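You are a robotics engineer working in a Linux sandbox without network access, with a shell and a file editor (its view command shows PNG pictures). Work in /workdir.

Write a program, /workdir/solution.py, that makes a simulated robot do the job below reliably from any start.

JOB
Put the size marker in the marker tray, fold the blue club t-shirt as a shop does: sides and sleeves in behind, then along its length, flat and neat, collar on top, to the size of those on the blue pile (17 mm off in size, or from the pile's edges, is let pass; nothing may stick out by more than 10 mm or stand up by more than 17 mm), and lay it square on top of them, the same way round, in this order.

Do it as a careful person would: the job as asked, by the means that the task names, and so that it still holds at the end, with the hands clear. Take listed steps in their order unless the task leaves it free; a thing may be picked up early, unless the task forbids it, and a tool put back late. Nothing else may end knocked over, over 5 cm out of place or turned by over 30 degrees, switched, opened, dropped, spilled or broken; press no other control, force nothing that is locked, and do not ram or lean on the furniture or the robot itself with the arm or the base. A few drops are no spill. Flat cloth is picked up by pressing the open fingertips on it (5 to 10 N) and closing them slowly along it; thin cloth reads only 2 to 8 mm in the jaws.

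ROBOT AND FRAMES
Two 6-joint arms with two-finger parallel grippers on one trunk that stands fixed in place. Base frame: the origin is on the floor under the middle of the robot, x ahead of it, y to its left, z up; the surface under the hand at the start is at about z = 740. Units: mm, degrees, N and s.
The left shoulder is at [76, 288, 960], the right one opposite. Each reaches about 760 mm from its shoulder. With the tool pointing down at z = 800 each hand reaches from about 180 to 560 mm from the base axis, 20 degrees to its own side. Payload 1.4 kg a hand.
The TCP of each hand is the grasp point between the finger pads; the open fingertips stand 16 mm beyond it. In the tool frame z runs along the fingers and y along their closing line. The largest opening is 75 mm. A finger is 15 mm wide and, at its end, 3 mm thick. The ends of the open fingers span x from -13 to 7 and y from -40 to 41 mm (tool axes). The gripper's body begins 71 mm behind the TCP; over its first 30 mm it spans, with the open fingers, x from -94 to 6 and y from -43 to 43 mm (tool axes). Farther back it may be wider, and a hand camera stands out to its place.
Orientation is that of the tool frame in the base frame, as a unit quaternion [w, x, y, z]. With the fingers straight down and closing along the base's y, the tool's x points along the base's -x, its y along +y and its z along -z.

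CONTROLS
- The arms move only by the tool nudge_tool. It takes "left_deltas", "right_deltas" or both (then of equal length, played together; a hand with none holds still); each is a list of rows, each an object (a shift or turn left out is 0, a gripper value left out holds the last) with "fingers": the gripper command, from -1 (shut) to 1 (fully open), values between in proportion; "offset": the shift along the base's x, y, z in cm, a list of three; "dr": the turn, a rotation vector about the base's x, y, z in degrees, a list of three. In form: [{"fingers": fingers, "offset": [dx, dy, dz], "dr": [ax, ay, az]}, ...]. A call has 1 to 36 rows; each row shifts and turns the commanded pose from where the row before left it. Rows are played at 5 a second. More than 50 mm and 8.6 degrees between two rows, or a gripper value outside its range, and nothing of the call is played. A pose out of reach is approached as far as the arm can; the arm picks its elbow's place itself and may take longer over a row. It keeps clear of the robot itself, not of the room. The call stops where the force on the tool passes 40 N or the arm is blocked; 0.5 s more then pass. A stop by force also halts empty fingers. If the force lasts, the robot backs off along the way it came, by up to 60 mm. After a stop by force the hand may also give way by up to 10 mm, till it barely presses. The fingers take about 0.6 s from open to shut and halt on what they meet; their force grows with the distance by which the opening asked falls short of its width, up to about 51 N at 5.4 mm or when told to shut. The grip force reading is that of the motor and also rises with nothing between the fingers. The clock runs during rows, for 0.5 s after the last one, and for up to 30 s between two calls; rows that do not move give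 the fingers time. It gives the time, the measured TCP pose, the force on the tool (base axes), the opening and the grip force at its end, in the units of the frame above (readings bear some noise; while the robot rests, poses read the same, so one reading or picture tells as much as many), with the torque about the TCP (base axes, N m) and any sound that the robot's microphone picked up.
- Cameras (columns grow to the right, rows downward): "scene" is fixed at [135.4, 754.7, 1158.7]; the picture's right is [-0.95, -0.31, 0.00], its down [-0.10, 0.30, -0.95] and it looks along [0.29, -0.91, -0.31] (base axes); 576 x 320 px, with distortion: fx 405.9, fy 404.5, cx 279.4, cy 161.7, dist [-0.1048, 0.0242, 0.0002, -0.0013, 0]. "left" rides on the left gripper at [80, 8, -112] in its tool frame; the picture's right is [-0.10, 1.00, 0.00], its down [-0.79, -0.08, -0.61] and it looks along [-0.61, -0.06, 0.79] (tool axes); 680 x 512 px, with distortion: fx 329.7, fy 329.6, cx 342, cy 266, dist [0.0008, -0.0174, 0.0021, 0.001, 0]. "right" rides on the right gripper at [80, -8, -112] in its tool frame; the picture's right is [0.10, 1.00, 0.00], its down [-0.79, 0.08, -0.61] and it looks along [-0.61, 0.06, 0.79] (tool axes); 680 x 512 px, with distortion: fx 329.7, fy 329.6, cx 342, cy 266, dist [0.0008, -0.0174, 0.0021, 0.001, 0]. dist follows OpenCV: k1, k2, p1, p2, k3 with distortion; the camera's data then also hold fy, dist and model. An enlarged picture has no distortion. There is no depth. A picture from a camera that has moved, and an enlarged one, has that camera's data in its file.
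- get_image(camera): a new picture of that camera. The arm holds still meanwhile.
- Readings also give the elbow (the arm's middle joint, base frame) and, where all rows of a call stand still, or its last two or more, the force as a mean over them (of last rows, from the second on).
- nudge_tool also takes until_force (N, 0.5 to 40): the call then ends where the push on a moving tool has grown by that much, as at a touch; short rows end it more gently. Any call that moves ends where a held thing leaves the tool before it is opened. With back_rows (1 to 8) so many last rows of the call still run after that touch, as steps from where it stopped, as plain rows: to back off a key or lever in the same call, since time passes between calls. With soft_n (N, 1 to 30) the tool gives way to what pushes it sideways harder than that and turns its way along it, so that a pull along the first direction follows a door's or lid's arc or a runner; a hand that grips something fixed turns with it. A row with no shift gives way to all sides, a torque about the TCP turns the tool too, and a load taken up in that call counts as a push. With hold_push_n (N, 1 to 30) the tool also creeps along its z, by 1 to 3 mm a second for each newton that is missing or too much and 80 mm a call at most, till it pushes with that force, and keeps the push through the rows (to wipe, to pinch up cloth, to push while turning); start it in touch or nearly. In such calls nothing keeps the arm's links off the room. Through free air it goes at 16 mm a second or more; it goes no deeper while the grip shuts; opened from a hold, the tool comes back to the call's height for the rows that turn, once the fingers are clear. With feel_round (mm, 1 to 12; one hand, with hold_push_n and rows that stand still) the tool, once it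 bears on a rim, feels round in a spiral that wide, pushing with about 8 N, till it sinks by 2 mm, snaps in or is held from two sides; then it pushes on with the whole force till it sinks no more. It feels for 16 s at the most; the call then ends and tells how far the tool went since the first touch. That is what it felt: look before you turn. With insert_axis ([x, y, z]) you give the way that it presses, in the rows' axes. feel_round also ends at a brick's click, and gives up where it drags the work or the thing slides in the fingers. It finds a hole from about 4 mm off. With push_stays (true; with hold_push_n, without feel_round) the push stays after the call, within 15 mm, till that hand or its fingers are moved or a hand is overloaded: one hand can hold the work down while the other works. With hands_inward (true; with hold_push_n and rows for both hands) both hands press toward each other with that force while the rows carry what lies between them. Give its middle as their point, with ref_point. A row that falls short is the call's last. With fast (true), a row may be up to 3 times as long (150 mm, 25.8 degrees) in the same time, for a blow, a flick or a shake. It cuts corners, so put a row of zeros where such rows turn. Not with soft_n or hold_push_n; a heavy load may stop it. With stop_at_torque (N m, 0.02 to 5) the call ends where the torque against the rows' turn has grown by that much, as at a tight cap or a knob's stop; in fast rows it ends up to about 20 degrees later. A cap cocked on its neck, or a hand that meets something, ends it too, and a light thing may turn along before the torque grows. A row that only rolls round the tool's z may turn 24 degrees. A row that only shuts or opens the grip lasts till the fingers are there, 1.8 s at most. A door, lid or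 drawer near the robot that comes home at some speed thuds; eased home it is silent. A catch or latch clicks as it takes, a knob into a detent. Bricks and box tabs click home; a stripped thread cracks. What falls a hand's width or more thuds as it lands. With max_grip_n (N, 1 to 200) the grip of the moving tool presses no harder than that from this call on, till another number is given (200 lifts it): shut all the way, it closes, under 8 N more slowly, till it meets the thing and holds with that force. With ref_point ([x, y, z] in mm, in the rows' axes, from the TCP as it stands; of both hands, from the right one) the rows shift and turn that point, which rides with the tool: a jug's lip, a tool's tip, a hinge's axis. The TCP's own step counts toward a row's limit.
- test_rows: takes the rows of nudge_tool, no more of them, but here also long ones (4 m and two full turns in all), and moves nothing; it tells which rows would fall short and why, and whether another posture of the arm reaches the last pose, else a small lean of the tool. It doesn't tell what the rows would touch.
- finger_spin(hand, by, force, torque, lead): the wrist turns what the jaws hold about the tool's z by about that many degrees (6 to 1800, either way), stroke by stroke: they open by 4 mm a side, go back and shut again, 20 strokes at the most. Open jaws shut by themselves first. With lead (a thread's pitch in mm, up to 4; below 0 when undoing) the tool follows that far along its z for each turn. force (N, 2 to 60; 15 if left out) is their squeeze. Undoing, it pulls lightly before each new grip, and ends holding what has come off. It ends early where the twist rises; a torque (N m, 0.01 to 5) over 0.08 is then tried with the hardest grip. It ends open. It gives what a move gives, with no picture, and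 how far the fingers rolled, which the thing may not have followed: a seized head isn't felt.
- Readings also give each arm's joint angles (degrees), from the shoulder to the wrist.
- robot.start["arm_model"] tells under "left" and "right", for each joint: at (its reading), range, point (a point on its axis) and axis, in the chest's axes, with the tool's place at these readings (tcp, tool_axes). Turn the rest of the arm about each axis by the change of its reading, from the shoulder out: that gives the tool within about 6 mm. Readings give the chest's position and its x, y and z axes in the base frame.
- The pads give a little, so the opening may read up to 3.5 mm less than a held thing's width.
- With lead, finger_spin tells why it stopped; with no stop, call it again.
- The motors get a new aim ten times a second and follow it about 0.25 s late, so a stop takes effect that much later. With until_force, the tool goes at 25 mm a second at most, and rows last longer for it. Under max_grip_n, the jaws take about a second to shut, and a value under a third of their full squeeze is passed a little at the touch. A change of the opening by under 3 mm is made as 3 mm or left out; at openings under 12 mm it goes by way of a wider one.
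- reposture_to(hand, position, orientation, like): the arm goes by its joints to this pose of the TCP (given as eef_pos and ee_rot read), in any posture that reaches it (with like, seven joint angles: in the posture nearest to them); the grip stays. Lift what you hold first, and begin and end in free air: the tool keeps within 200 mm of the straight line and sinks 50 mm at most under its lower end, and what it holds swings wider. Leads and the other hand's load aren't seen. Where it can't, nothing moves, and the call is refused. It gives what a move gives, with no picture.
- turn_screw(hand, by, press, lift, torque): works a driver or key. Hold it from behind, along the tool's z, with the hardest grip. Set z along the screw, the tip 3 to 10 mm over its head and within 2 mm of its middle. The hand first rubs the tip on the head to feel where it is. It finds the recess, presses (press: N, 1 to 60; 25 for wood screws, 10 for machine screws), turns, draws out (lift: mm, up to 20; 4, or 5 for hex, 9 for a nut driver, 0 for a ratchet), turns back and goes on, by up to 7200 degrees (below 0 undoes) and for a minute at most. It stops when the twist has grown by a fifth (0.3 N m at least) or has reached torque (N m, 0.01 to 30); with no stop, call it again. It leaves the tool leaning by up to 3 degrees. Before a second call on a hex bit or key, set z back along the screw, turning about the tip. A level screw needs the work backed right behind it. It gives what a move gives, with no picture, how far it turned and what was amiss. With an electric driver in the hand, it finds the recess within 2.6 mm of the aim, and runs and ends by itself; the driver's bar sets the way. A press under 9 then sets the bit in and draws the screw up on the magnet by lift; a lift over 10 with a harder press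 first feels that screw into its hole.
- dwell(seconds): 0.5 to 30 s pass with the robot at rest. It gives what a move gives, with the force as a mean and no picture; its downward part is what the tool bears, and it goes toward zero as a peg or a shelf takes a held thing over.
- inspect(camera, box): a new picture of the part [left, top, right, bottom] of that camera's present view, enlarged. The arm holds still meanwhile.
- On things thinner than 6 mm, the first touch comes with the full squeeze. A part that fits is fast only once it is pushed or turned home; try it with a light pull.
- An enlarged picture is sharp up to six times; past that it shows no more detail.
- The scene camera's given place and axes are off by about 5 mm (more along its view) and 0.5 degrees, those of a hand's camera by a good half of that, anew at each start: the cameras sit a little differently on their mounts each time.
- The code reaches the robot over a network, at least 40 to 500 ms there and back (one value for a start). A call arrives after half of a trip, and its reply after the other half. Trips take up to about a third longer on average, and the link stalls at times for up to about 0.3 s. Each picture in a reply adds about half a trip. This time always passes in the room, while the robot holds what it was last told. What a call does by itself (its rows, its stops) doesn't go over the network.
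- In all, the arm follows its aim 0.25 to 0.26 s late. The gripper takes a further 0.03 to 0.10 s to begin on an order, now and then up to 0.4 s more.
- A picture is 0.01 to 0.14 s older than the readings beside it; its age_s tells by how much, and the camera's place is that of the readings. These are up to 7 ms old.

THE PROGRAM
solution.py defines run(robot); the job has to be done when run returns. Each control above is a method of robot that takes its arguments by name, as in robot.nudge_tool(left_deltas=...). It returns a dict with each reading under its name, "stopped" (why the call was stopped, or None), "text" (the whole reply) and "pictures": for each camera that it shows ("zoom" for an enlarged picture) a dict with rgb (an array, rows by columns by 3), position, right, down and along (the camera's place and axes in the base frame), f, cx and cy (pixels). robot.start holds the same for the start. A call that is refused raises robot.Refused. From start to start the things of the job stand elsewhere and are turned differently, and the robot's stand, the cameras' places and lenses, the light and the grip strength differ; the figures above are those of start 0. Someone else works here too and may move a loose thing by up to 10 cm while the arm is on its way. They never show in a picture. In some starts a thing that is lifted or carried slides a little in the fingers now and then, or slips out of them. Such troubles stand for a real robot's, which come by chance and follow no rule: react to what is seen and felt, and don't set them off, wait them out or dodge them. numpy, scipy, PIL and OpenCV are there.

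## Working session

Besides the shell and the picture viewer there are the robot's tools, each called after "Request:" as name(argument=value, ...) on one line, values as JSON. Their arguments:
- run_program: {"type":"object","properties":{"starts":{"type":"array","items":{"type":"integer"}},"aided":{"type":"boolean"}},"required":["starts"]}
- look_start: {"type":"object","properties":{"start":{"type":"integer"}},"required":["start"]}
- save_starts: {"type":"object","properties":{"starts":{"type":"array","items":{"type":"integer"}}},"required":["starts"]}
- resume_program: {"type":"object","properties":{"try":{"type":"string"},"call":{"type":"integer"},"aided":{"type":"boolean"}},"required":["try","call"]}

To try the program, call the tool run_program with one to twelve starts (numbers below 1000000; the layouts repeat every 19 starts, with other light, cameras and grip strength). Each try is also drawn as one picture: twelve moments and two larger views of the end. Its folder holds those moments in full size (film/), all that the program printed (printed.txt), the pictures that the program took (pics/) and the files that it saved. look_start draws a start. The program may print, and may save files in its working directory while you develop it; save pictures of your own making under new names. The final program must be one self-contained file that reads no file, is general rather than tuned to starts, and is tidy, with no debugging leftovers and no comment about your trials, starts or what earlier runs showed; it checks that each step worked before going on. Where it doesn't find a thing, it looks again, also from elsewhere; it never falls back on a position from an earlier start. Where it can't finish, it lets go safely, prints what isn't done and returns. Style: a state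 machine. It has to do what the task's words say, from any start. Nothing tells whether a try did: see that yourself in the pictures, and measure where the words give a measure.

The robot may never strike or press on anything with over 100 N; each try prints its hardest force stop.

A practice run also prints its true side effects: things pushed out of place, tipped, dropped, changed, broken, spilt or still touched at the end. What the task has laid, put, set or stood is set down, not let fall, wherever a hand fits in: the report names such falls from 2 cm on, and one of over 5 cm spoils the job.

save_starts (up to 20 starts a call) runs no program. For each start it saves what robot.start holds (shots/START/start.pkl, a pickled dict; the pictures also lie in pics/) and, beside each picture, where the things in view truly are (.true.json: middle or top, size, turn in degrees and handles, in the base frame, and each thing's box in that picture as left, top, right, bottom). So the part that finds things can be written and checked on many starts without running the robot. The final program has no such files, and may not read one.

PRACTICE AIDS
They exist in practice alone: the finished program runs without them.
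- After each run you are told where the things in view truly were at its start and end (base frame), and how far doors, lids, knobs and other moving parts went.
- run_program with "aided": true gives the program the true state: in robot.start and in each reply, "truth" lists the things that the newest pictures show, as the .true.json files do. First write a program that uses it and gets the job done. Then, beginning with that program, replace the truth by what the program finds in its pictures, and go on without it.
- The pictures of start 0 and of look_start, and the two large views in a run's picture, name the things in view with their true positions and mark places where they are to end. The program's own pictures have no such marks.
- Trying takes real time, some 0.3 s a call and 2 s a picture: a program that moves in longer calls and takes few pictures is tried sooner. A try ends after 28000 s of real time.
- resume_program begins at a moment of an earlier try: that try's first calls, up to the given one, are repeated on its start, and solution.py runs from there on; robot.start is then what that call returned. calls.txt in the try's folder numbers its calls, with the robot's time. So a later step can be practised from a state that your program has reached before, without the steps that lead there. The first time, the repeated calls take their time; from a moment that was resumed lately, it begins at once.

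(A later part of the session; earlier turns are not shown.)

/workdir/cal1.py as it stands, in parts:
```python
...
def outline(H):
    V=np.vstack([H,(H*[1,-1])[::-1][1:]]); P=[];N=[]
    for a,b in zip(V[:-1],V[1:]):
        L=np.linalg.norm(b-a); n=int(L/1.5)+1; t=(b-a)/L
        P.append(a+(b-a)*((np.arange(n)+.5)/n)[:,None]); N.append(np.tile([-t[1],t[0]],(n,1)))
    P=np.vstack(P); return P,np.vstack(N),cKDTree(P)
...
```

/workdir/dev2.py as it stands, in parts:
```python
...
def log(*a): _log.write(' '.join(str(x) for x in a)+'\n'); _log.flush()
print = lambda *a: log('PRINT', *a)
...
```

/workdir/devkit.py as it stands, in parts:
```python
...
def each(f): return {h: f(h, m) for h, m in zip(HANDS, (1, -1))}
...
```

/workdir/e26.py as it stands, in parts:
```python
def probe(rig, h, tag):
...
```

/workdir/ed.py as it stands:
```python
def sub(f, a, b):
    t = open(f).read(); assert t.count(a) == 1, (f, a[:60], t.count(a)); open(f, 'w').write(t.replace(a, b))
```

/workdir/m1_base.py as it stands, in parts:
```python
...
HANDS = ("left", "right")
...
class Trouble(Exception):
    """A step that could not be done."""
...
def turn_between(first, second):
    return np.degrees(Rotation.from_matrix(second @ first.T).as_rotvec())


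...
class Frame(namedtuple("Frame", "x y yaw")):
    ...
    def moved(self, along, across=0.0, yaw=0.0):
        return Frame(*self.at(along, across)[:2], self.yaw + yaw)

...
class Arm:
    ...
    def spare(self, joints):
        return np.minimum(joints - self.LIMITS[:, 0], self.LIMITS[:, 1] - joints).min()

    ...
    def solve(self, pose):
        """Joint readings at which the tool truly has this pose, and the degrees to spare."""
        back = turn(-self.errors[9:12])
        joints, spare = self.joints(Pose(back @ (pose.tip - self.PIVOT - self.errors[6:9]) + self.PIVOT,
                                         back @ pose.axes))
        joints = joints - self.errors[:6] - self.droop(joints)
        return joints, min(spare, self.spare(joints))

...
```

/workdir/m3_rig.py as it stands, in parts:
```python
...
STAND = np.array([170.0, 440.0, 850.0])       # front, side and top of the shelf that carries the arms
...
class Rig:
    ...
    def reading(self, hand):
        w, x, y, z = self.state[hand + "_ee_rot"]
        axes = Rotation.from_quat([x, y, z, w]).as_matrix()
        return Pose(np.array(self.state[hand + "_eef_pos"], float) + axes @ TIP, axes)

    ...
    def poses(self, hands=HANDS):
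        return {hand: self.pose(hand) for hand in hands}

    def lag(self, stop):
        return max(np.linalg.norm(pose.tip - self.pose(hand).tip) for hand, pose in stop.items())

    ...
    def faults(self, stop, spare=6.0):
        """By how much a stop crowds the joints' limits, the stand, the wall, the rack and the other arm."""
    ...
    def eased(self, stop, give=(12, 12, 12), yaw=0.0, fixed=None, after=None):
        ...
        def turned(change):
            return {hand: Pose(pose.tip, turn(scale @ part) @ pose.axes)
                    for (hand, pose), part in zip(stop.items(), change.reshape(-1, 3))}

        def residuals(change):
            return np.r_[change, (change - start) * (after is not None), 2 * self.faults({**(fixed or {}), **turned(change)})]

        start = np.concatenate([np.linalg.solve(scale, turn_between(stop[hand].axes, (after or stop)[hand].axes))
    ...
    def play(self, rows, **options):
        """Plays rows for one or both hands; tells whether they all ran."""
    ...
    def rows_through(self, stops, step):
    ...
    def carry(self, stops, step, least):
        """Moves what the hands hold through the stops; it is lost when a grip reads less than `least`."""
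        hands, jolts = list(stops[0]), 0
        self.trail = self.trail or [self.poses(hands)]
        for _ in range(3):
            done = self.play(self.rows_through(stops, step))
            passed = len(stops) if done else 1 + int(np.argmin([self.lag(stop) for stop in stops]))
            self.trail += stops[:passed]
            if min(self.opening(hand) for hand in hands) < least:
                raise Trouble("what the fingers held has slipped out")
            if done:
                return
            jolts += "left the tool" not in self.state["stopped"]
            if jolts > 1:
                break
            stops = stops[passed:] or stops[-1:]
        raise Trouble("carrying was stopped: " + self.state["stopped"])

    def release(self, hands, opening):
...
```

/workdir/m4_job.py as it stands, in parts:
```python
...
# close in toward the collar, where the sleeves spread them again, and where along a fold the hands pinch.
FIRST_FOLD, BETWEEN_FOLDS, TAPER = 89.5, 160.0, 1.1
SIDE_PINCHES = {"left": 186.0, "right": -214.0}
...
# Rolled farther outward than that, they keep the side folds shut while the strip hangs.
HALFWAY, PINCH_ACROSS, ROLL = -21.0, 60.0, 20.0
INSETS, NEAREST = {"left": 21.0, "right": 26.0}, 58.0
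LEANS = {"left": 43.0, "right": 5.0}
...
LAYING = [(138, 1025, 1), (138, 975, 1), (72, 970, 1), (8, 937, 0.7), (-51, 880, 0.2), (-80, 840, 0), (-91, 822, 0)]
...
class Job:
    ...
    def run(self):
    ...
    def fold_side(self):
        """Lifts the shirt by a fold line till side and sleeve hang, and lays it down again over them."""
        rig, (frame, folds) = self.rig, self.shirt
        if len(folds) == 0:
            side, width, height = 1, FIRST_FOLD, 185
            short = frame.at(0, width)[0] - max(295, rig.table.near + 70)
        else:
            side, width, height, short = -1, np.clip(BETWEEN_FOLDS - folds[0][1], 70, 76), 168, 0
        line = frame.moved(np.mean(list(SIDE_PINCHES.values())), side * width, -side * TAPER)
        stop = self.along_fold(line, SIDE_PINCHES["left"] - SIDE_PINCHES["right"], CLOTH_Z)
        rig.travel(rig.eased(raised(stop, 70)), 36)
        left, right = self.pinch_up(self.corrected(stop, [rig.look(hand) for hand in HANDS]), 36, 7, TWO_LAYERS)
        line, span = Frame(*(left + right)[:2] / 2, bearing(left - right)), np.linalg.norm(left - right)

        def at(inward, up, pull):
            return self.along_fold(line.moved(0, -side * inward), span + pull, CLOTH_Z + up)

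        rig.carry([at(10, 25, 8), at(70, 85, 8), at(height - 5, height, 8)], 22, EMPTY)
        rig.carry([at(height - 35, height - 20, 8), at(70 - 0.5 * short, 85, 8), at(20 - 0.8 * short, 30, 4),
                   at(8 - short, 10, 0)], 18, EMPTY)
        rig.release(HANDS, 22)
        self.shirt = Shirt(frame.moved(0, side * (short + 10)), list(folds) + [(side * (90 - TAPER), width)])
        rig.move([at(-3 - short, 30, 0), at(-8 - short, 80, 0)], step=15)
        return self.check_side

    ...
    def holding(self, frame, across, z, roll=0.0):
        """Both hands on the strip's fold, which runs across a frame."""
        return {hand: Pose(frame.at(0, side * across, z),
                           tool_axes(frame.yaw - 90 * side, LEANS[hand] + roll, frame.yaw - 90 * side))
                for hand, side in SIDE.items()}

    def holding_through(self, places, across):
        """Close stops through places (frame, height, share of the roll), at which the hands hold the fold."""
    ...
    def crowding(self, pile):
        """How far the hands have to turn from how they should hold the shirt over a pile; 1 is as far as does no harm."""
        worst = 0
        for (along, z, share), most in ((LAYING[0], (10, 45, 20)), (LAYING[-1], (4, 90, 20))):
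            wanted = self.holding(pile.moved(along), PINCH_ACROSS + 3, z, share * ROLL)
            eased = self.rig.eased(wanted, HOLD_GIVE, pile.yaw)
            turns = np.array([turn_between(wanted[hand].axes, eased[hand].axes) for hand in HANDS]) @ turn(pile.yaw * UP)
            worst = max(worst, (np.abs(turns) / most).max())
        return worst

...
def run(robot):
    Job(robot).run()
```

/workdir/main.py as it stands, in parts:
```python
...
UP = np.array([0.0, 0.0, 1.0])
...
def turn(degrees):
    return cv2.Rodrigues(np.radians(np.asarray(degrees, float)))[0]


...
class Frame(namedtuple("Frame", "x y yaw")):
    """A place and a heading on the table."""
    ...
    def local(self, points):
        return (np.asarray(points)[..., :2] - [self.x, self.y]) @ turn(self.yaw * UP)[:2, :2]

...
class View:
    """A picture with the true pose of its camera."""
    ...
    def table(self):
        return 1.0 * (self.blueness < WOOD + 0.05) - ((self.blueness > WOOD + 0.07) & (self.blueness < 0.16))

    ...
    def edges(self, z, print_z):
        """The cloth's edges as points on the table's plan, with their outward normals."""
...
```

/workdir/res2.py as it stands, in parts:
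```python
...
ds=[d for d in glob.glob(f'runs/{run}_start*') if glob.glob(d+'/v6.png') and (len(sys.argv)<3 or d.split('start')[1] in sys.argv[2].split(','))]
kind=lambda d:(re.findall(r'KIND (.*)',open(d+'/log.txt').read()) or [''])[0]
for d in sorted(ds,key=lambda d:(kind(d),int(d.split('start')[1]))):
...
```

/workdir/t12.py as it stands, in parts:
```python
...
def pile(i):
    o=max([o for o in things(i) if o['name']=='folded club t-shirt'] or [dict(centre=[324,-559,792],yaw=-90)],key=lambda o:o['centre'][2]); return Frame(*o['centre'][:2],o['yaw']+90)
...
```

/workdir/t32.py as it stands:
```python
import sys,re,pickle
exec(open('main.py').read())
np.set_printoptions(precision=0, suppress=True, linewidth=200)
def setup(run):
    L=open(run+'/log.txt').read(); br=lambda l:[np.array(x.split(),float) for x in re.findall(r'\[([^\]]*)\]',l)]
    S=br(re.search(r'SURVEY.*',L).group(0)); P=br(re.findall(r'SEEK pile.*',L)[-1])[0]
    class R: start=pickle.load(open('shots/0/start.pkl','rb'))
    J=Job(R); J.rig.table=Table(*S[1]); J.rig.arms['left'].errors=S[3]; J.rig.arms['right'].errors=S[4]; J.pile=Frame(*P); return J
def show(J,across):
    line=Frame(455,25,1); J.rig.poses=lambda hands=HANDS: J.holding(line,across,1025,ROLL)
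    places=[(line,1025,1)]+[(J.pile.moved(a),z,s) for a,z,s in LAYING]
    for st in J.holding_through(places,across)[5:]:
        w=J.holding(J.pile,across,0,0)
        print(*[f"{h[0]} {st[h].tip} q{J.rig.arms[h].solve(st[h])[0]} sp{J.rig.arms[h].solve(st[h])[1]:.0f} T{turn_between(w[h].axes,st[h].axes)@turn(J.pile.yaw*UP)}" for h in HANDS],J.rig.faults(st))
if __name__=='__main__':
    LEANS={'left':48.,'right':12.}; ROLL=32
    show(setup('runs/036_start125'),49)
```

View /workdir/tmp/a.png

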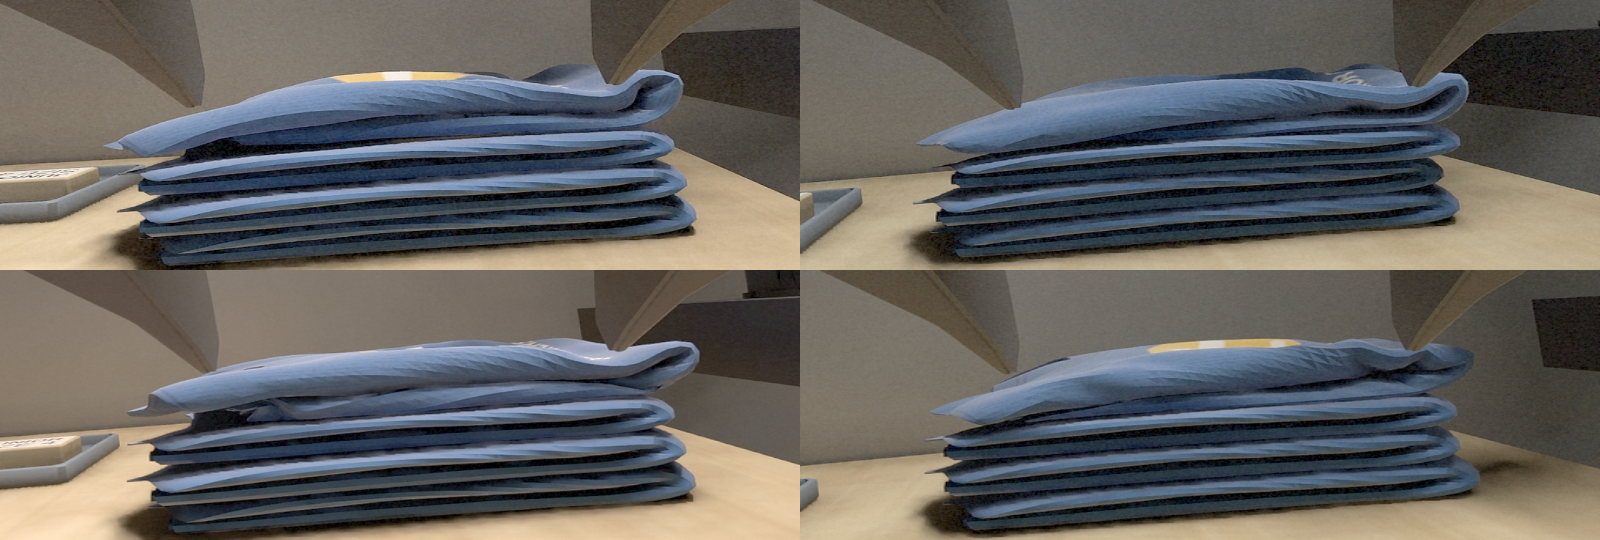

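```bash
cd /workdir && cat > outline.py <<'E'
# outline.py run: the laid shirt's outline in the top picture, in the true pile's frame
import sys,glob,re,pickle
exec(open('main.py').read())
def load(d):
    e=pickle.load(open(d+'/end.pkl','rb')); v=View.__new__(View); v.__dict__.update(e['view'])
    w=View(dict(position=v.centre,right=v.axes[:,0],down=v.axes[:,1],along=v.axes[:,2],f=1,cx=0,cy=0,rgb=v.rgb)); v.red,v.blueness=w.red,w.blueness
    return v,Frame(*e['pile'])
if __name__=='__main__':
  out=[]
  for d in glob.glob(f'runs/{sys.argv[1]}_start*/end.pkl'):
    d=d[:-8]; v,F=load(d); P,N=v.edges(818,830); L=F.local(P); N=N@turn(F.yaw*UP)[:2,:2]
    def side(s,g):
        m=(abs(L[:,0]-s)<12)&(g*L[:,1]>55)&(g*L[:,1]<140)&(g*N[:,1]>.5); return np.median(L[m,1]) if m.sum()>2 else np.nan
    S=(-90,-45,0,45,75); l=np.array([side(s,1) for s in S]); r=np.array([side(s,-1) for s in S])
    P2,_=v.edges(808,830); L2=F.local(P2); far=L2[(abs(L2[:,1])<110)&(L2[:,0]<135),0].max()
    kind=(re.findall(r'KIND (.*)',open(d+'/log.txt').read()) or [''])[0]; st=re.findall(r'FOUND \d \[[^\]]*\] \[([^\]]*)\]',open(d+'/log.txt').read())[-1].split()
    f=lambda a:' '.join('  .' if np.isnan(x) else f'{x:3.0f}' for x in a)
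    out.append(f"{kind[:22]:22} {d.split('start')[1]:>4} strip {float(st[1])+float(st[3]):.0f} L {f(l)} R {f(-r)} W {f(l-r)} far {far:.0f}")
  print('\n'.join(sorted(out)))
E
python3 outline.py 035; python3 outline.py 036
```

```text
LAY=A                    97 strip 181 L  86  91  97 103  92 R  97 103 109 113 108 W 184 195 206 217 200 far 113
LAY=A                   100 strip 172 L  80  82  87  96  97 R  99 104 105 106   . W 178 186 192 202   . far 114
LAY=A                   103 strip 177 L  98 102 104 111  97 R   .   .   .   .   . W   .   .   .   .   . far 110
LAY=A                   105 strip 177 L  84  83  89  92  88 R  94  96 107 105  88 W 178 179 195 198 176 far 111
LAY=A                   109 strip 171 L  80  82  84  85  86 R  90  92  97   .   . W 169 174 181   .   . far 116
LAY=B                   104 strip 172 L  80  88 101  98  78 R  92  99 102 110 110 W 172 187 203 208 188 far 117
LAY=B                   108 strip 181 L  76  85  99 107  88 R  99 103 101 103 103 W 174 187 200 210 191 far 106
LAY=B                   111 strip 172 L  77  81  84  88  84 R  94  96 100 104 105 W 171 178 184 191 188 far 100
LAY=B                   114 strip 179 L  84  85  92  99  98 R  96 102 107 110 103 W 180 187 199 209 200 far 102
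LAY=B                   115 strip 174 L  82  86  88  95  98 R  95  99 104 108 106 W 177 185 192 203 203 far 114
LAY=B                   120 strip 175 L  84  92 103 104  99 R  94 101 106 109   . W 178 194 209 213   . far 113
IN=a ROLL=20            127 strip 163 L  73  75  79  87  82 R  88  92  96 101 103 W 161 167 175 188 185 far 108
IN=a ROLL=20            130 strip 166 L  83  86  92  98  88 R  88  88  92  93  94 W 171 174 184 191 182 far 113
IN=a ROLL=20            132 strip 169 L  82  86  97 105  93 R  89  88  92  92   . W 171 174 189 197   . far 116
IN=a ROLL=32            123 strip 164 L  77  77  80  81  77 R  88  89  90  93   . W 166 166 170 174   . far 117
IN=a ROLL=32            124 strip 167 L  82  81  82  83  82 R  88  92  95  94  94 W 170 173 177 177 176 far 110
IN=a ROLL=32            140 strip 170 L  83  85  90  96  95 R  88  91  95  93  88 W 171 177 185 189 183 far 116
IN=b ROLL=20 NEARES=50  122 strip 167 L  94  97  98  99  87 R   .   .   .   .   . W   .   .   .   .   . far 108
IN=b ROLL=20 NEARES=50  126 strip 160 L  77  79  82  87  87 R  87  88  95  99 103 W 164 167 177 186 190 far 113
IN=b ROLL=20 NEARES=50  128 strip 166 L  79  81  84  86   . R  87  87  86  86   . W 166 169 170 172   . far 106
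IN=b ROLL=32 NEARES=50  125 strip 166 L  83  87  89  91 103 R  76  77  79  77   . W 159 165 168 169   . far 130
IN=b ROLL=32 NEARES=50  129 strip 165 L  79  83  85  85  83 R  95  98 101 103 103 W 174 181 186 188 186 far 110
IN=b ROLL=32 NEARES=50  131 strip 171 L  78  82  83  84 106 R  80  82  83  82   . W 158 163 166 166   . far 134
```

```bash
cd /workdir && grep -h '^PRINT' runs/03[2-6]*/log.txt | sort | uniq -c; grep 'STOP' runs/03[2-6]*/log.txt | grep -v 'pinch/press' | cut -c1-220; grep -c . runs/036_start125/printed.txt; cat runs/036_start125/printed.txt | head
```

```text
     36 PRINT Done.
      1 PRINT Giving up at the step check_marker
      2 PRINT Giving up at the step lay_on_pile
      3 PRINT Giving up at the step make_room
      6 PRINT Giving up at the step move_marker
      9 PRINT Not done: fold the shirt; lay it on the pile
      7 PRINT Not done: put the size marker in its tray; fold the shirt; lay it on the pile
      5 PRINT check_marker: the tray isn't in sight
      1 PRINT fold_side: carrying was stopped: stopped in row 5 (right hand): the force on the tool passed its limit at 40 N (the readings are from after the stop); the commanded pose is now the measured one
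      2 PRINT lay_on_pile: the fingers got no cloth
      8 PRINT lay_on_pile: the shirt doesn't lie as it should
      4 PRINT make_room: a hand didn't get where it should
      1 PRINT make_room: a move was stopped: stopped in row 21 (left hand): the arm was blocked (forearm on something outside); the commanded pose is now the measured one
      9 PRINT make_room: the pile isn't in sight
      4 PRINT make_room: the shirt doesn't lie as it should
      1 PRINT move_marker: a move was stopped: stopped in row 2 (right hand): the force on the tool passed its limit at 47 N (the readings are from after the stop); the commanded pose is now the measured one
     27 PRINT move_marker: the size marker is no longer where it was
      4 PRINT move_marker: the size marker isn't in sight
      3 PRINT move_marker: what the fingers held has slipped out
runs/032_start3/log.txt:64 [move_marker/carry] t=108.1 rt=3 STOP stopped in row 4 (right hand): the held thing left the tool; the comma | r [304, -257, 877] F[-1, 0, -1] w17.6
runs/032_start8/log.txt:118 [make_room/park/travel] t=259.8 rt=3 STOP stopped in row 21 (left hand): the arm was blocked (forearm on somethi | l [239, 284, 936] F[-2, -3, 0] w74.5
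runs/033_start107/log.txt:58 [move_marker/carry] t=99.9 rt=2 STOP stopped in row 4 (right hand): the held thing left the tool; the comma | r [313, -275, 877] F[0, 0, -2] w10.8
runs/033_start97/log.txt:56 [move_marker/lower] t=97.4 rt=2 STOP stopped in row 2 (right hand): the force on the tool passed its limit  | r [261, -251, 815] F[2, 2, 1] w64.0
runs/034_start100/log.txt:89 [fold_side/carry] t=189.3 rt=51 STOP stopped in row 5 (right hand): the force on the tool passed its limit  | l [388, 280, 783] F[1, -1, -11] w3.2 | r [384, -124, 776] F[1, 0, 0] w3.2
runs/034_start111/log.txt:61 [move_marker/carry] t=121.8 rt=10 STOP stopped in row 18 (right hand): the held thing left the tool; the comm | r [550, -266, 881] F[-1, 0, -1] w8.2
0
```

```bash
cd /workdir && grep -n 'solve(\|\.joints(\|spare' m1_base.py m3_rig.py m4_job.py dry.py dev2.py | cut -c1-170
```

```text
m1_base.py:144:        """Joint angles for a pose as read, and the degrees to spare at the tightest joint."""
m1_base.py:163:        return joints, self.spare(joints) - abs(wanted - span)
m1_base.py:165:    def spare(self, joints):
m1_base.py:182:        joints = self.joints(reading)[0]
m1_base.py:185:    def solve(self, pose):
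m1_base.py:186:        """Joint readings at which the tool truly has this pose, and the degrees to spare."""
m1_base.py:188:        joints, spare = self.joints(Pose(back @ (pose.tip - self.PIVOT - self.errors[6:9]) + self.PIVOT,
m1_base.py:191:        return joints, min(spare, self.spare(joints))
m1_base.py:194:        return self.chain(self.solve(pose)[0])[3]
m1_base.py:198:        joints = self.solve(pose)[0] + [0, 0, 0, 6, 6, 6]
m1_base.py:203:        joints = self.joints(pose)[0]
m1_base.py:212:    def reaching(self, tip, facing, least=0.0, heading=None, spare=6.0):
m1_base.py:218:            margin = self.solve(pose)[1]
m1_base.py:219:            if margin >= spare:
m3_rig.py:56:    def faults(self, stop, spare=6.0):
m3_rig.py:62:            faults += [spare - self.arms[hand].solve(pose)[1],
m3_rig.py:82:        start = np.concatenate([np.linalg.solve(scale, turn_between(stop[hand].axes, (after or stop)[hand].axes))
m3_rig.py:209:        joints = arm.joints(reading)[0]
m3_rig.py:234:            best = min(best, (self.faults({hand: pose}, spare=12).sum(), pose), key=lambda item: item[0])
m4_job.py:92:        return Pose(tip, turn(side * tilt * toward(way)) @ arm.reaching(tip, way + side * spin, lean, spare=14).axes)
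m4_job.py:213:            return rig.arms[hand].reaching(tip, facing, heading=facing + 180 * backward, spare=10)
m4_job.py:271:            return next((pose for pose in poses if self.rig.arms[hand].solve(pose)[1] > 6), poses[-1])
dry.py:25:            m = np.array([s.probe.arms[h].joints(s.probe.reading(h))[1] for h in HANDS]+[gap_between(*B.values()), gap_to_corner(np.c_[x, abs(y), z]-STAND, r), 
```

```bash
cd /workdir && cat > tmp/edit.py <<'E'
from ed import sub
f='m1_base.py'
sub(f,'and the degrees to spare at the tightest joint."""','and the degrees to spare at each."""')
sub(f,'''        return joints, self.spare(joints) - abs(wanted - span)
''','''        return joints, self.spare(joints) - np.array([0, 0, abs(wanted - span), 0, 0, 0])
''')
sub(f,"self.LIMITS[:, 1] - joints).min()","self.LIMITS[:, 1] - joints)")
sub(f,'has this pose, and the degrees to spare."""','has this pose, and the degrees to spare at each."""')
sub(f,"return joints, min(spare, self.spare(joints))","return joints, np.minimum(spare, self.spare(joints))")
sub(f,"margin = self.solve(pose)[1]","margin = self.solve(pose)[1].min()")
f='m3_rig.py'
sub(f,"faults += [spare - self.arms[hand].solve(pose)[1],","faults += [*(spare - self.arms[hand].solve(pose)[1]),")
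sub(f,'''            return np.r_[change, (change - start) * (after is not None), 2 * self.faults({**(fixed or {}), **turned(change)})]
''','''            faults = self.faults({**(fixed or {}), **turned(change)})
            return np.r_[change, (change - start) * (after is not None), 2 * faults]
''')
sub(f,'''            done = self.play(self.rows_through(stops, step))
''','''            done = self.play(self.rows_through(stops, step)) and self.lag(stops[-1]) < 30
''')
sub(f,'''            jolts += "left the tool" not in self.state["stopped"]
            if jolts > 1:
                break
            stops = stops[passed:] or stops[-1:]
        raise Trouble("carrying was stopped: " + self.state["stopped"])
''','''            reason = self.state["stopped"] or "out of reach"
            jolts += "force" in reason or "blocked" in reason
            if jolts > 1:
                break
            stops = stops[passed:] or stops[-1:]
        raise Trouble("carrying was stopped: " + reason)
''')
sub(f,'''        self.trail = self.trail or [self.poses(hands)]
        for _ in range(3):''','''        self.trail = self.trail or [self.poses(hands)]
        for _ in range(6):''')
f='m4_job.py'
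sub(f,"solve(pose)[1] > 6)","solve(pose)[1].min() > 6)")
sub(f,"FIRST_FOLD, BETWEEN_FOLDS, TAPER = 89.5, 160.0, 1.1","FIRST_FOLD, BETWEEN_FOLDS, TAPER = 91.0, 166.0, 1.1")
sub(f,"folds[0][1], 70, 76)","folds[0][1], 72, 80)")
sub(f,"ROLL = -21.0, 60.0, 20.0","ROLL = -21.0, 60.0, 32.0")
sub(f,"[1] + 2\n","[1] + 5\n")
sub(f,'''            worst = max(worst, (np.abs(turns) / most).max())''','''            worst = max(worst, (np.abs(turns) / most).max(), self.rig.faults(eased).max() / 1.5)''')
sub(f,'''((LAYING[0], (10, 45, 20)), (LAYING[-1], (4, 90, 20))):''','''((LAYING[0], (6, 45, 12)), (LAYING[2], (6, 45, 12)), (LAYING[-1], (4, 90, 20))):''')
sub('dry.py',"s.probe.reading(h))[1] for","s.probe.reading(h))[1].min() for")
sub('t32.py',"solve(st[h])[1]:.0f","solve(st[h])[1].min():.0f"); sub('t32.py',",J.rig.faults(st))",",round(J.rig.faults(st).max(),1))")
sub('t32.py',"""    LEANS={'left':48.,'right':12.}; ROLL=32
    show(setup('runs/036_start125'),49)""","""    J=setup('runs/036_start125'); show(J,62); print([round(J.crowding(J.pile.moved(0,d)),2) for d in range(0,200,20)])""")
E
python3 tmp/edit.py; ./build.sh dev2.py; python3 t32.py | cut -c1-200
cat > t33.py <<'E'
exec(open('t32.py').read().split("if __name__")[0])
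import glob
from multiprocessing import Pool
def one(run):
    J=setup(run); L=open(run+'/log.txt').read(); pile=J.pile=Frame(*np.array(re.search(r'SEEK pile \[([^\]]*)\]',L).group(1).split(),float))
    x = pile.x + max(0, STAND[0] + 40 - min(pile.at(LAYING[-1][0], side * PINCH_ACROSS)[0] for side in (1, -1)))
    y = min(pile.y + np.arange(0, 260, 10), key=lambda y: max(1, J.crowding(Frame(x, y, pile.yaw))) + y / 400)
    P=Frame(x,y,pile.yaw); line=Frame(455,min(20,J.rig.table.left-330),1); J.rig.poses=lambda hands=HANDS: J.holding(line,62,1025,ROLL)
    S=J.holding_through([(line,1025,1)]+[(P.moved(a),z,s) for a,z,s in LAYING],62)
    sp=[min(J.rig.arms[h].solve(st[h])[1].min() for st in S) for h in HANDS]
    jump=max(np.linalg.norm(turn_between(a[h].axes,b[h].axes)) for a,b in zip(S,S[1:]) for h in HANDS)
    n=int(run.split('start')[1])
    return n%19,f"{n%19:2} {np.array(pile)} shift {x-pile.x:.0f} {y-pile.y:.0f} crowd {J.crowding(P):.1f} spare {np.array(sp)} fault {max(J.rig.faults(st).max() for st in S):.1f} jump {jump:.0f}"
runs={}
for r in sorted(glob.glob('runs/03[3-6]_start*')):
    if 'SEEK pile' in open(r+'/log.txt').read(): runs[int(r.split('start')[1])%19]=r
with Pool(4) as P:
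    for _,l in sorted(P.map(one,list(runs.values()))): print(l)
E
time python3 t33.py
```

```text
l [ 459. -174. 1025.] q[-39.  36. 105.  -1.  49.  17.] sp41 T[-32.   1.  -3.] r [ 479. -296. 1025.] q[ -11.   21.  110.   78.  131. -112.] sp6 T[ 31. -21.  -1.] 0.0
l [ 460. -218. 1025.] q[-43.  43. 116.   2.  54.  15.] sp30 T[-32.   0.  -1.] r [ 482. -340. 1025.] q[ -15.   21.  112.   78.  125. -112.] sp6 T[ 24. -21.  -4.] 0.5
l [ 460. -218. 1000.] q[-43.  43. 111.  -4.  54.  15.] sp35 T[-32.   0.  -1.] r [ 482. -340. 1000.] q[ -14.   24.  111.   78.  124. -112.] sp6 T[ 24. -17.  -5.] 0.3
l [ 460. -218.  975.] q[-43.  45. 107.  -8.  54.  15.] sp39 T[-32.   0.  -1.] r [ 482. -340.  975.] q[ -14.   27.  111.   78.  123. -112.] sp6 T[ 24. -13.  -5.] 0.2
l [ 427. -224.  972.] q[-46.  40.  99. -13.  58.  13.] sp47 T[-32.   0.  -1.] r [ 450. -346.  972.] q[ -14.   22.  103.   78.  118. -112.] sp6 T[ 21. -10.  -5.] 0.4
l [ 395. -230.  970.] q[-50.  36.  92. -17.  61.  12.] sp54 T[-32.   0.  -0.] r [ 417. -352.  970.] q[ -13.   17.   96.   78.  113. -112.] sp6 T[17. -7. -5.] 0.5
l [ 363. -236.  954.] q[-53.  35.  88. -18.  65.  12.] sp57 T[-30.   0.  -0.] r [ 386. -357.  954.] q[ -13.   14.   90.   78.  108. -112.] sp6 T[14. -1. -5.] 0.4
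l [ 332. -241.  937.] q[-57.  34.  85. -16.  70.  12.] sp53 T[-26.   0.  -0.] r [ 355. -363.  937.] q[ -12.   12.   84.   78.  104. -112.] sp6 T[11.  5. -5.] 0.3
l [ 303. -247.  908.] q[-61.  35.  86. -11.  74.  12.] sp49 T[-20.   0.  -0.] r [ 326. -369.  908.] q[ -12.   14.   78.   78.   99. -112.] sp6 T[10. 13. -4.] 0.1
l [ 274. -252.  880.] q[-65.  38.  89.  -4.  78.  12.] sp45 T[-13.   0.  -0.] r [ 297. -374.  880.] q[ -12.   13.   69.   73.   96. -112.] sp6 T[ 7. 17. -3.] 0.0
l [ 260. -255.  860.] q[-67.  41.  93.   2.  81.  11.] sp43 T[-8.  0. -0.] r [ 282. -377.  860.] q[ -12.   11.   62.   67.   94. -112.] sp6 T[ 5. 17. -3.] 0.0
l [ 245. -257.  840.] q[-69.  44.  97.   7.  83.  11.] sp41 T[-4.  0. -0.] r [ 268. -379.  840.] q[ -11.    8.   54.   59.   91. -112.] sp6 T[ 2. 15. -2.] 0.0
l [ 235. -259.  822.] q[-69.  47.  99.   8.  78.   8.] sp41 T[-2.  5. -1.] r [ 257. -381.  822.] q[ -11.    8.   49.   54.   90. -112.] sp6 T[ 1. 16. -2.] 0.0
[np.float64(2.62), np.float64(0.96), np.float64(0.73), np.float64(0.5), np.float64(0.42), np.float64(0.39), np.float64(0.35), np.float64(0.31), np.float64(0.34), np.float64(0.38)]
 0 [ 338. -279.    2.] shift 0 60 crowd 0.4 spare [15.  6.] fault 0.1 jump 7
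 1 [ 348. -274.   14.] shift 0 30 crowd 0.6 spare [19.  6.] fault 0.2 jump 8
 2 [ 292. -260.   -2.] shift 10 40 crowd 1.0 spare [18.  6.] fault 0.4 jump 9
 4 [ 377. -297.    4.] shift 0 0 crowd 0.6 spare [6. 6.] fault 0.0 jump 7
 5 [ 286. -304.    4.] shift 18 70 crowd 0.9 spare [19.  6.] fault 0.3 jump 12
 6 [ 303. -291.   -7.] shift 5 70 crowd 0.9 spare [17.  6.] fault 0.5 jump 34
 7 [ 350. -212.   -5.] shift 0 0 crowd 0.3 spare [17.  6.] fault 0.0 jump 7
 8 [ 315. -559.    1.] shift 0 220 crowd 1.0 spare [8. 6.] fault 0.1 jump 11
 9 [ 336. -261.    5.] shift 0 0 crowd 0.4 spare [19.  6.] fault 0.0 jump 7
10 [ 341. -293.   -6.] shift 0 30 crowd 0.9 spare [6. 6.] fault 0.4 jump 27
11 [ 335. -303.   10.] shift 0 20 crowd 0.9 spare [19.  6.] fault 0.1 jump 11
12 [ 350. -291.  -14.] shift 0 30 crowd 0.9 spare [6. 6.] fault 0.3 jump 35
13 [ 291. -257.    1.] shift 11 0 crowd 0.4 spare [16.  6.] fault 0.0 jump 7
14 [ 391. -399.   -5.] shift 0 70 crowd 1.0 spare [6. 6.] fault 0.4 jump 22
15 [ 320. -319.    3.] shift 0 40 crowd 0.4 spare [19.  6.] fault 0.0 jump 7
16 [ 332. -228.    0.] shift 0 20 crowd 0.3 spare [18.  6.] fault 0.0 jump 7
17 [ 321. -281.    9.] shift 0 10 crowd 0.8 spare [18.  6.] fault 0.1 jump 13
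18 [ 337. -286.   13.] shift 0 0 crowd 1.0 spare [18.  6.] fault 0.2 jump 12
real	0m32.013s
user	1m1.300s
sys	0m0.124s
```

```bash
cd /workdir && python3 - <<'E' | cut -c1-200
exec(open('t32.py').read().split("if __name__")[0])
J=setup('runs/036_start126'); J.pile=Frame(350,-261,-14); show(J,62); print()
J=setup('runs/036_start124'); J.pile=Frame(341,-263,-6); show(J,62)
E
```

```text
l [ 488. -154. 1025.] q[-33.  49. 130.  23.  27.  28.] sp16 T[-32.  -2.   5.] r [ 466. -276. 1025.] q[ -8.  22. 112.  82. 126. -84.] sp6 T[32. -7.  8.] 0.0
l [ 493. -194. 1025.] q[-36.  55. 140.  22.  30.  31.] sp6 T[-32.  -9.   2.] r [ 467. -315. 1025.] q[-13.  22. 111.  82. 127. -89.] sp6 T[ 32. -10.   6.] 0.0
l [ 499. -234. 1025.] q[-40.  57. 140.  13.  36.  39.] sp6 T[-32. -24.  -3.] r [ 469. -355. 1025.] q[-16.  -8.  62.  26. 122. -82.] sp31 T[ 26. -44.   5.] 0.3
l [ 499. -234. 1000.] q[-40.  60. 140.  12.  35.  37.] sp6 T[-32. -20.  -3.] r [ 469. -355. 1000.] q[-16.  -7.  57.  20. 122. -82.] sp32 T[ 26. -44.   5.] 0.2
l [ 499. -234.  975.] q[-39.  62. 140.  11.  33.  36.] sp6 T[-32. -17.  -2.] r [ 469. -355.  975.] q[-16.  -6.  54.  16. 122. -81.] sp32 T[ 26. -43.   4.] 0.2
l [ 467. -226.  972.] q[-40.  56. 130.  10.  31.  30.] sp16 T[-32.  -8.  -1.] r [ 437. -347.  972.] q[-18.  -2.  65.  40. 125. -85.] sp29 T[ 29. -28.   3.] 0.0
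l [ 435. -218.  970.] q[-41.  50. 117.   5.  31.  27.] sp29 T[-32.  -4.  -1.] r [ 405. -339.  970.] q[-19.   4.  76.  61. 126. -89.] sp25 T[ 31. -14.   1.] 0.0
l [ 404. -211.  954.] q[-43.  44. 107.   4.  33.  28.] sp31 T[-30.  -2.  -0.] r [ 374. -331.  954.] q[-18.   4.  74.  67. 124. -90.] sp21 T[29. -7.  1.] 0.0
l [ 373. -203.  937.] q[-45.  40.  99.   4.  36.  29.] sp34 T[-26.  -1.  -0.] r [ 343. -323.  937.] q[-17.  -0.  67.  67. 120. -88.] sp21 T[26. -4.  0.] 0.0
l [ 344. -196.  908.] q[-48.  38.  93.   6.  41.  32.] sp39 T[-20.  -1.  -0.] r [ 314. -316.  908.] q[-13.  -4.  58.  61. 114. -84.] sp27 T[20. -2.  0.] 0.0
l [ 316. -189.  880.] q[-52.  36.  89.  10.  48.  34.] sp46 T[-13.  -0.  -0.] r [ 286. -309.  880.] q[ -7.  -9.  48.  55. 107. -78.] sp33 T[13. -1.  0.] 0.0
l [ 301. -185.  860.] q[-54.  37.  89.  12.  52.  35.] sp50 T[-8. -0. -0.] r [ 271. -305.  860.] q[ -2.  -9.  43.  50. 102. -74.] sp38 T[ 8. -0.  0.] 0.0
l [ 287. -181.  840.] q[-57.  38.  88.  14.  56.  35.] sp53 T[-4. -0. -0.] r [ 257. -302.  840.] q[  2.  -9.  38.  46.  98. -69.] sp33 T[ 4. -0.  0.] 0.0
l [ 277. -179.  822.] q[-58.  38.  86.  12.  58.  35.] sp52 T[-2. -0. -0.] r [ 247. -299.  822.] q[  5.  -8.  33.  41.  96. -67.] sp28 T[ 2. -0.  0.] 0.0

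l [ 480. -172. 1025.] q[-35.  50. 130.  17.  35.  20.] sp16 T[-32.  -1.   2.] r [ 470. -296. 1025.] q[ -10.   20.  110.   79.  127. -103.] sp6 T[ 32. -12.   5.] 0.0
l [ 485. -216. 1025.] q[-39.  56. 140.  17.  40.  24.] sp6 T[-32.  -9.  -1.] r [ 472. -339. 1025.] q[-15.  -4.  73.  38. 124. -97.] sp21 T[ 26. -38.   2.] 0.4
l [ 485. -216. 1000.] q[-39.  58. 138.  14.  39.  22.] sp8 T[-32.  -6.  -1.] r [ 472. -339. 1000.] q[-15.  -3.  68.  33. 123. -96.] sp22 T[ 25. -37.   1.] 0.2
l [ 485. -216.  975.] q[-39.  60. 137.  12.  37.  20.] sp9 T[-32.  -3.  -0.] r [ 472. -339.  975.] q[-14.  -2.  64.  28. 123. -96.] sp22 T[ 26. -36.   1.] 0.2
l [ 452. -212.  972.] q[-40.  51. 120.   3.  38.  18.] sp26 T[-32.  -1.  -0.] r [ 439. -336.  972.] q[-16.  -4.  65.  39. 124. -99.] sp19 T[ 27. -30.   1.] 0.1
l [ 419. -209.  970.] q[-42.  44. 107.  -4.  40.  17.] sp36 T[-32.  -1.  -0.] r [ 406. -332.  970.] q[ -18.   -4.   67.   51.  125. -103.] sp15 T[ 28. -23.   1.] 0.1
l [ 387. -206.  954.] q[-45.  40.  97.  -6.  43.  17.] sp39 T[-30.  -0.  -0.] r [ 374. -329.  954.] q[ -18.    0.   71.   63.  123. -107.] sp11 T[ 28. -12.   1.] 0.0
l [ 355. -202.  937.] q[-48.  36.  91.  -6.  46.  19.] sp43 T[-26.  -0.  -0.] r [ 342. -325.  937.] q[ -16.   -2.   67.   66.  119. -107.] sp11 T[25. -6.  0.] 0.0
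l [ 326. -199.  908.] q[-51.  35.  87.  -3.  52.  21.] sp48 T[-20.  -0.  -0.] r [ 313. -322.  908.] q[ -13.   -5.   58.   61.  113. -103.] sp15 T[20. -3.  0.] 0.0
l [ 297. -196.  880.] q[-55.  34.  85.   2.  57.  23.] sp54 T[-13.  -0.  -0.] r [ 284. -319.  880.] q[ -9. -10.  48.  55. 107. -98.] sp20 T[13. -1.  0.] 0.0
l [ 282. -194.  860.] q[-58.  36.  86.   6.  61.  23.] sp52 T[-8. -0. -0.] r [ 269. -318.  860.] q[ -4. -12.  42.  50. 102. -94.] sp24 T[ 8. -1.  0.] 0.0
l [ 268. -193.  840.] q[-60.  37.  86.   8.  65.  23.] sp50 T[-4. -0. -0.] r [ 255. -316.  840.] q[ -0. -13.  36.  45.  98. -90.] sp28 T[ 4. -0.  0.] 0.0
l [ 257. -192.  822.] q[-62.  38.  85.   7.  67.  23.] sp48 T[-2. -0. -0.] r [ 244. -315.  822.] q[  2. -12.  32.  40.  96. -87.] sp27 T[ 2. -0.  0.] 0.0
```

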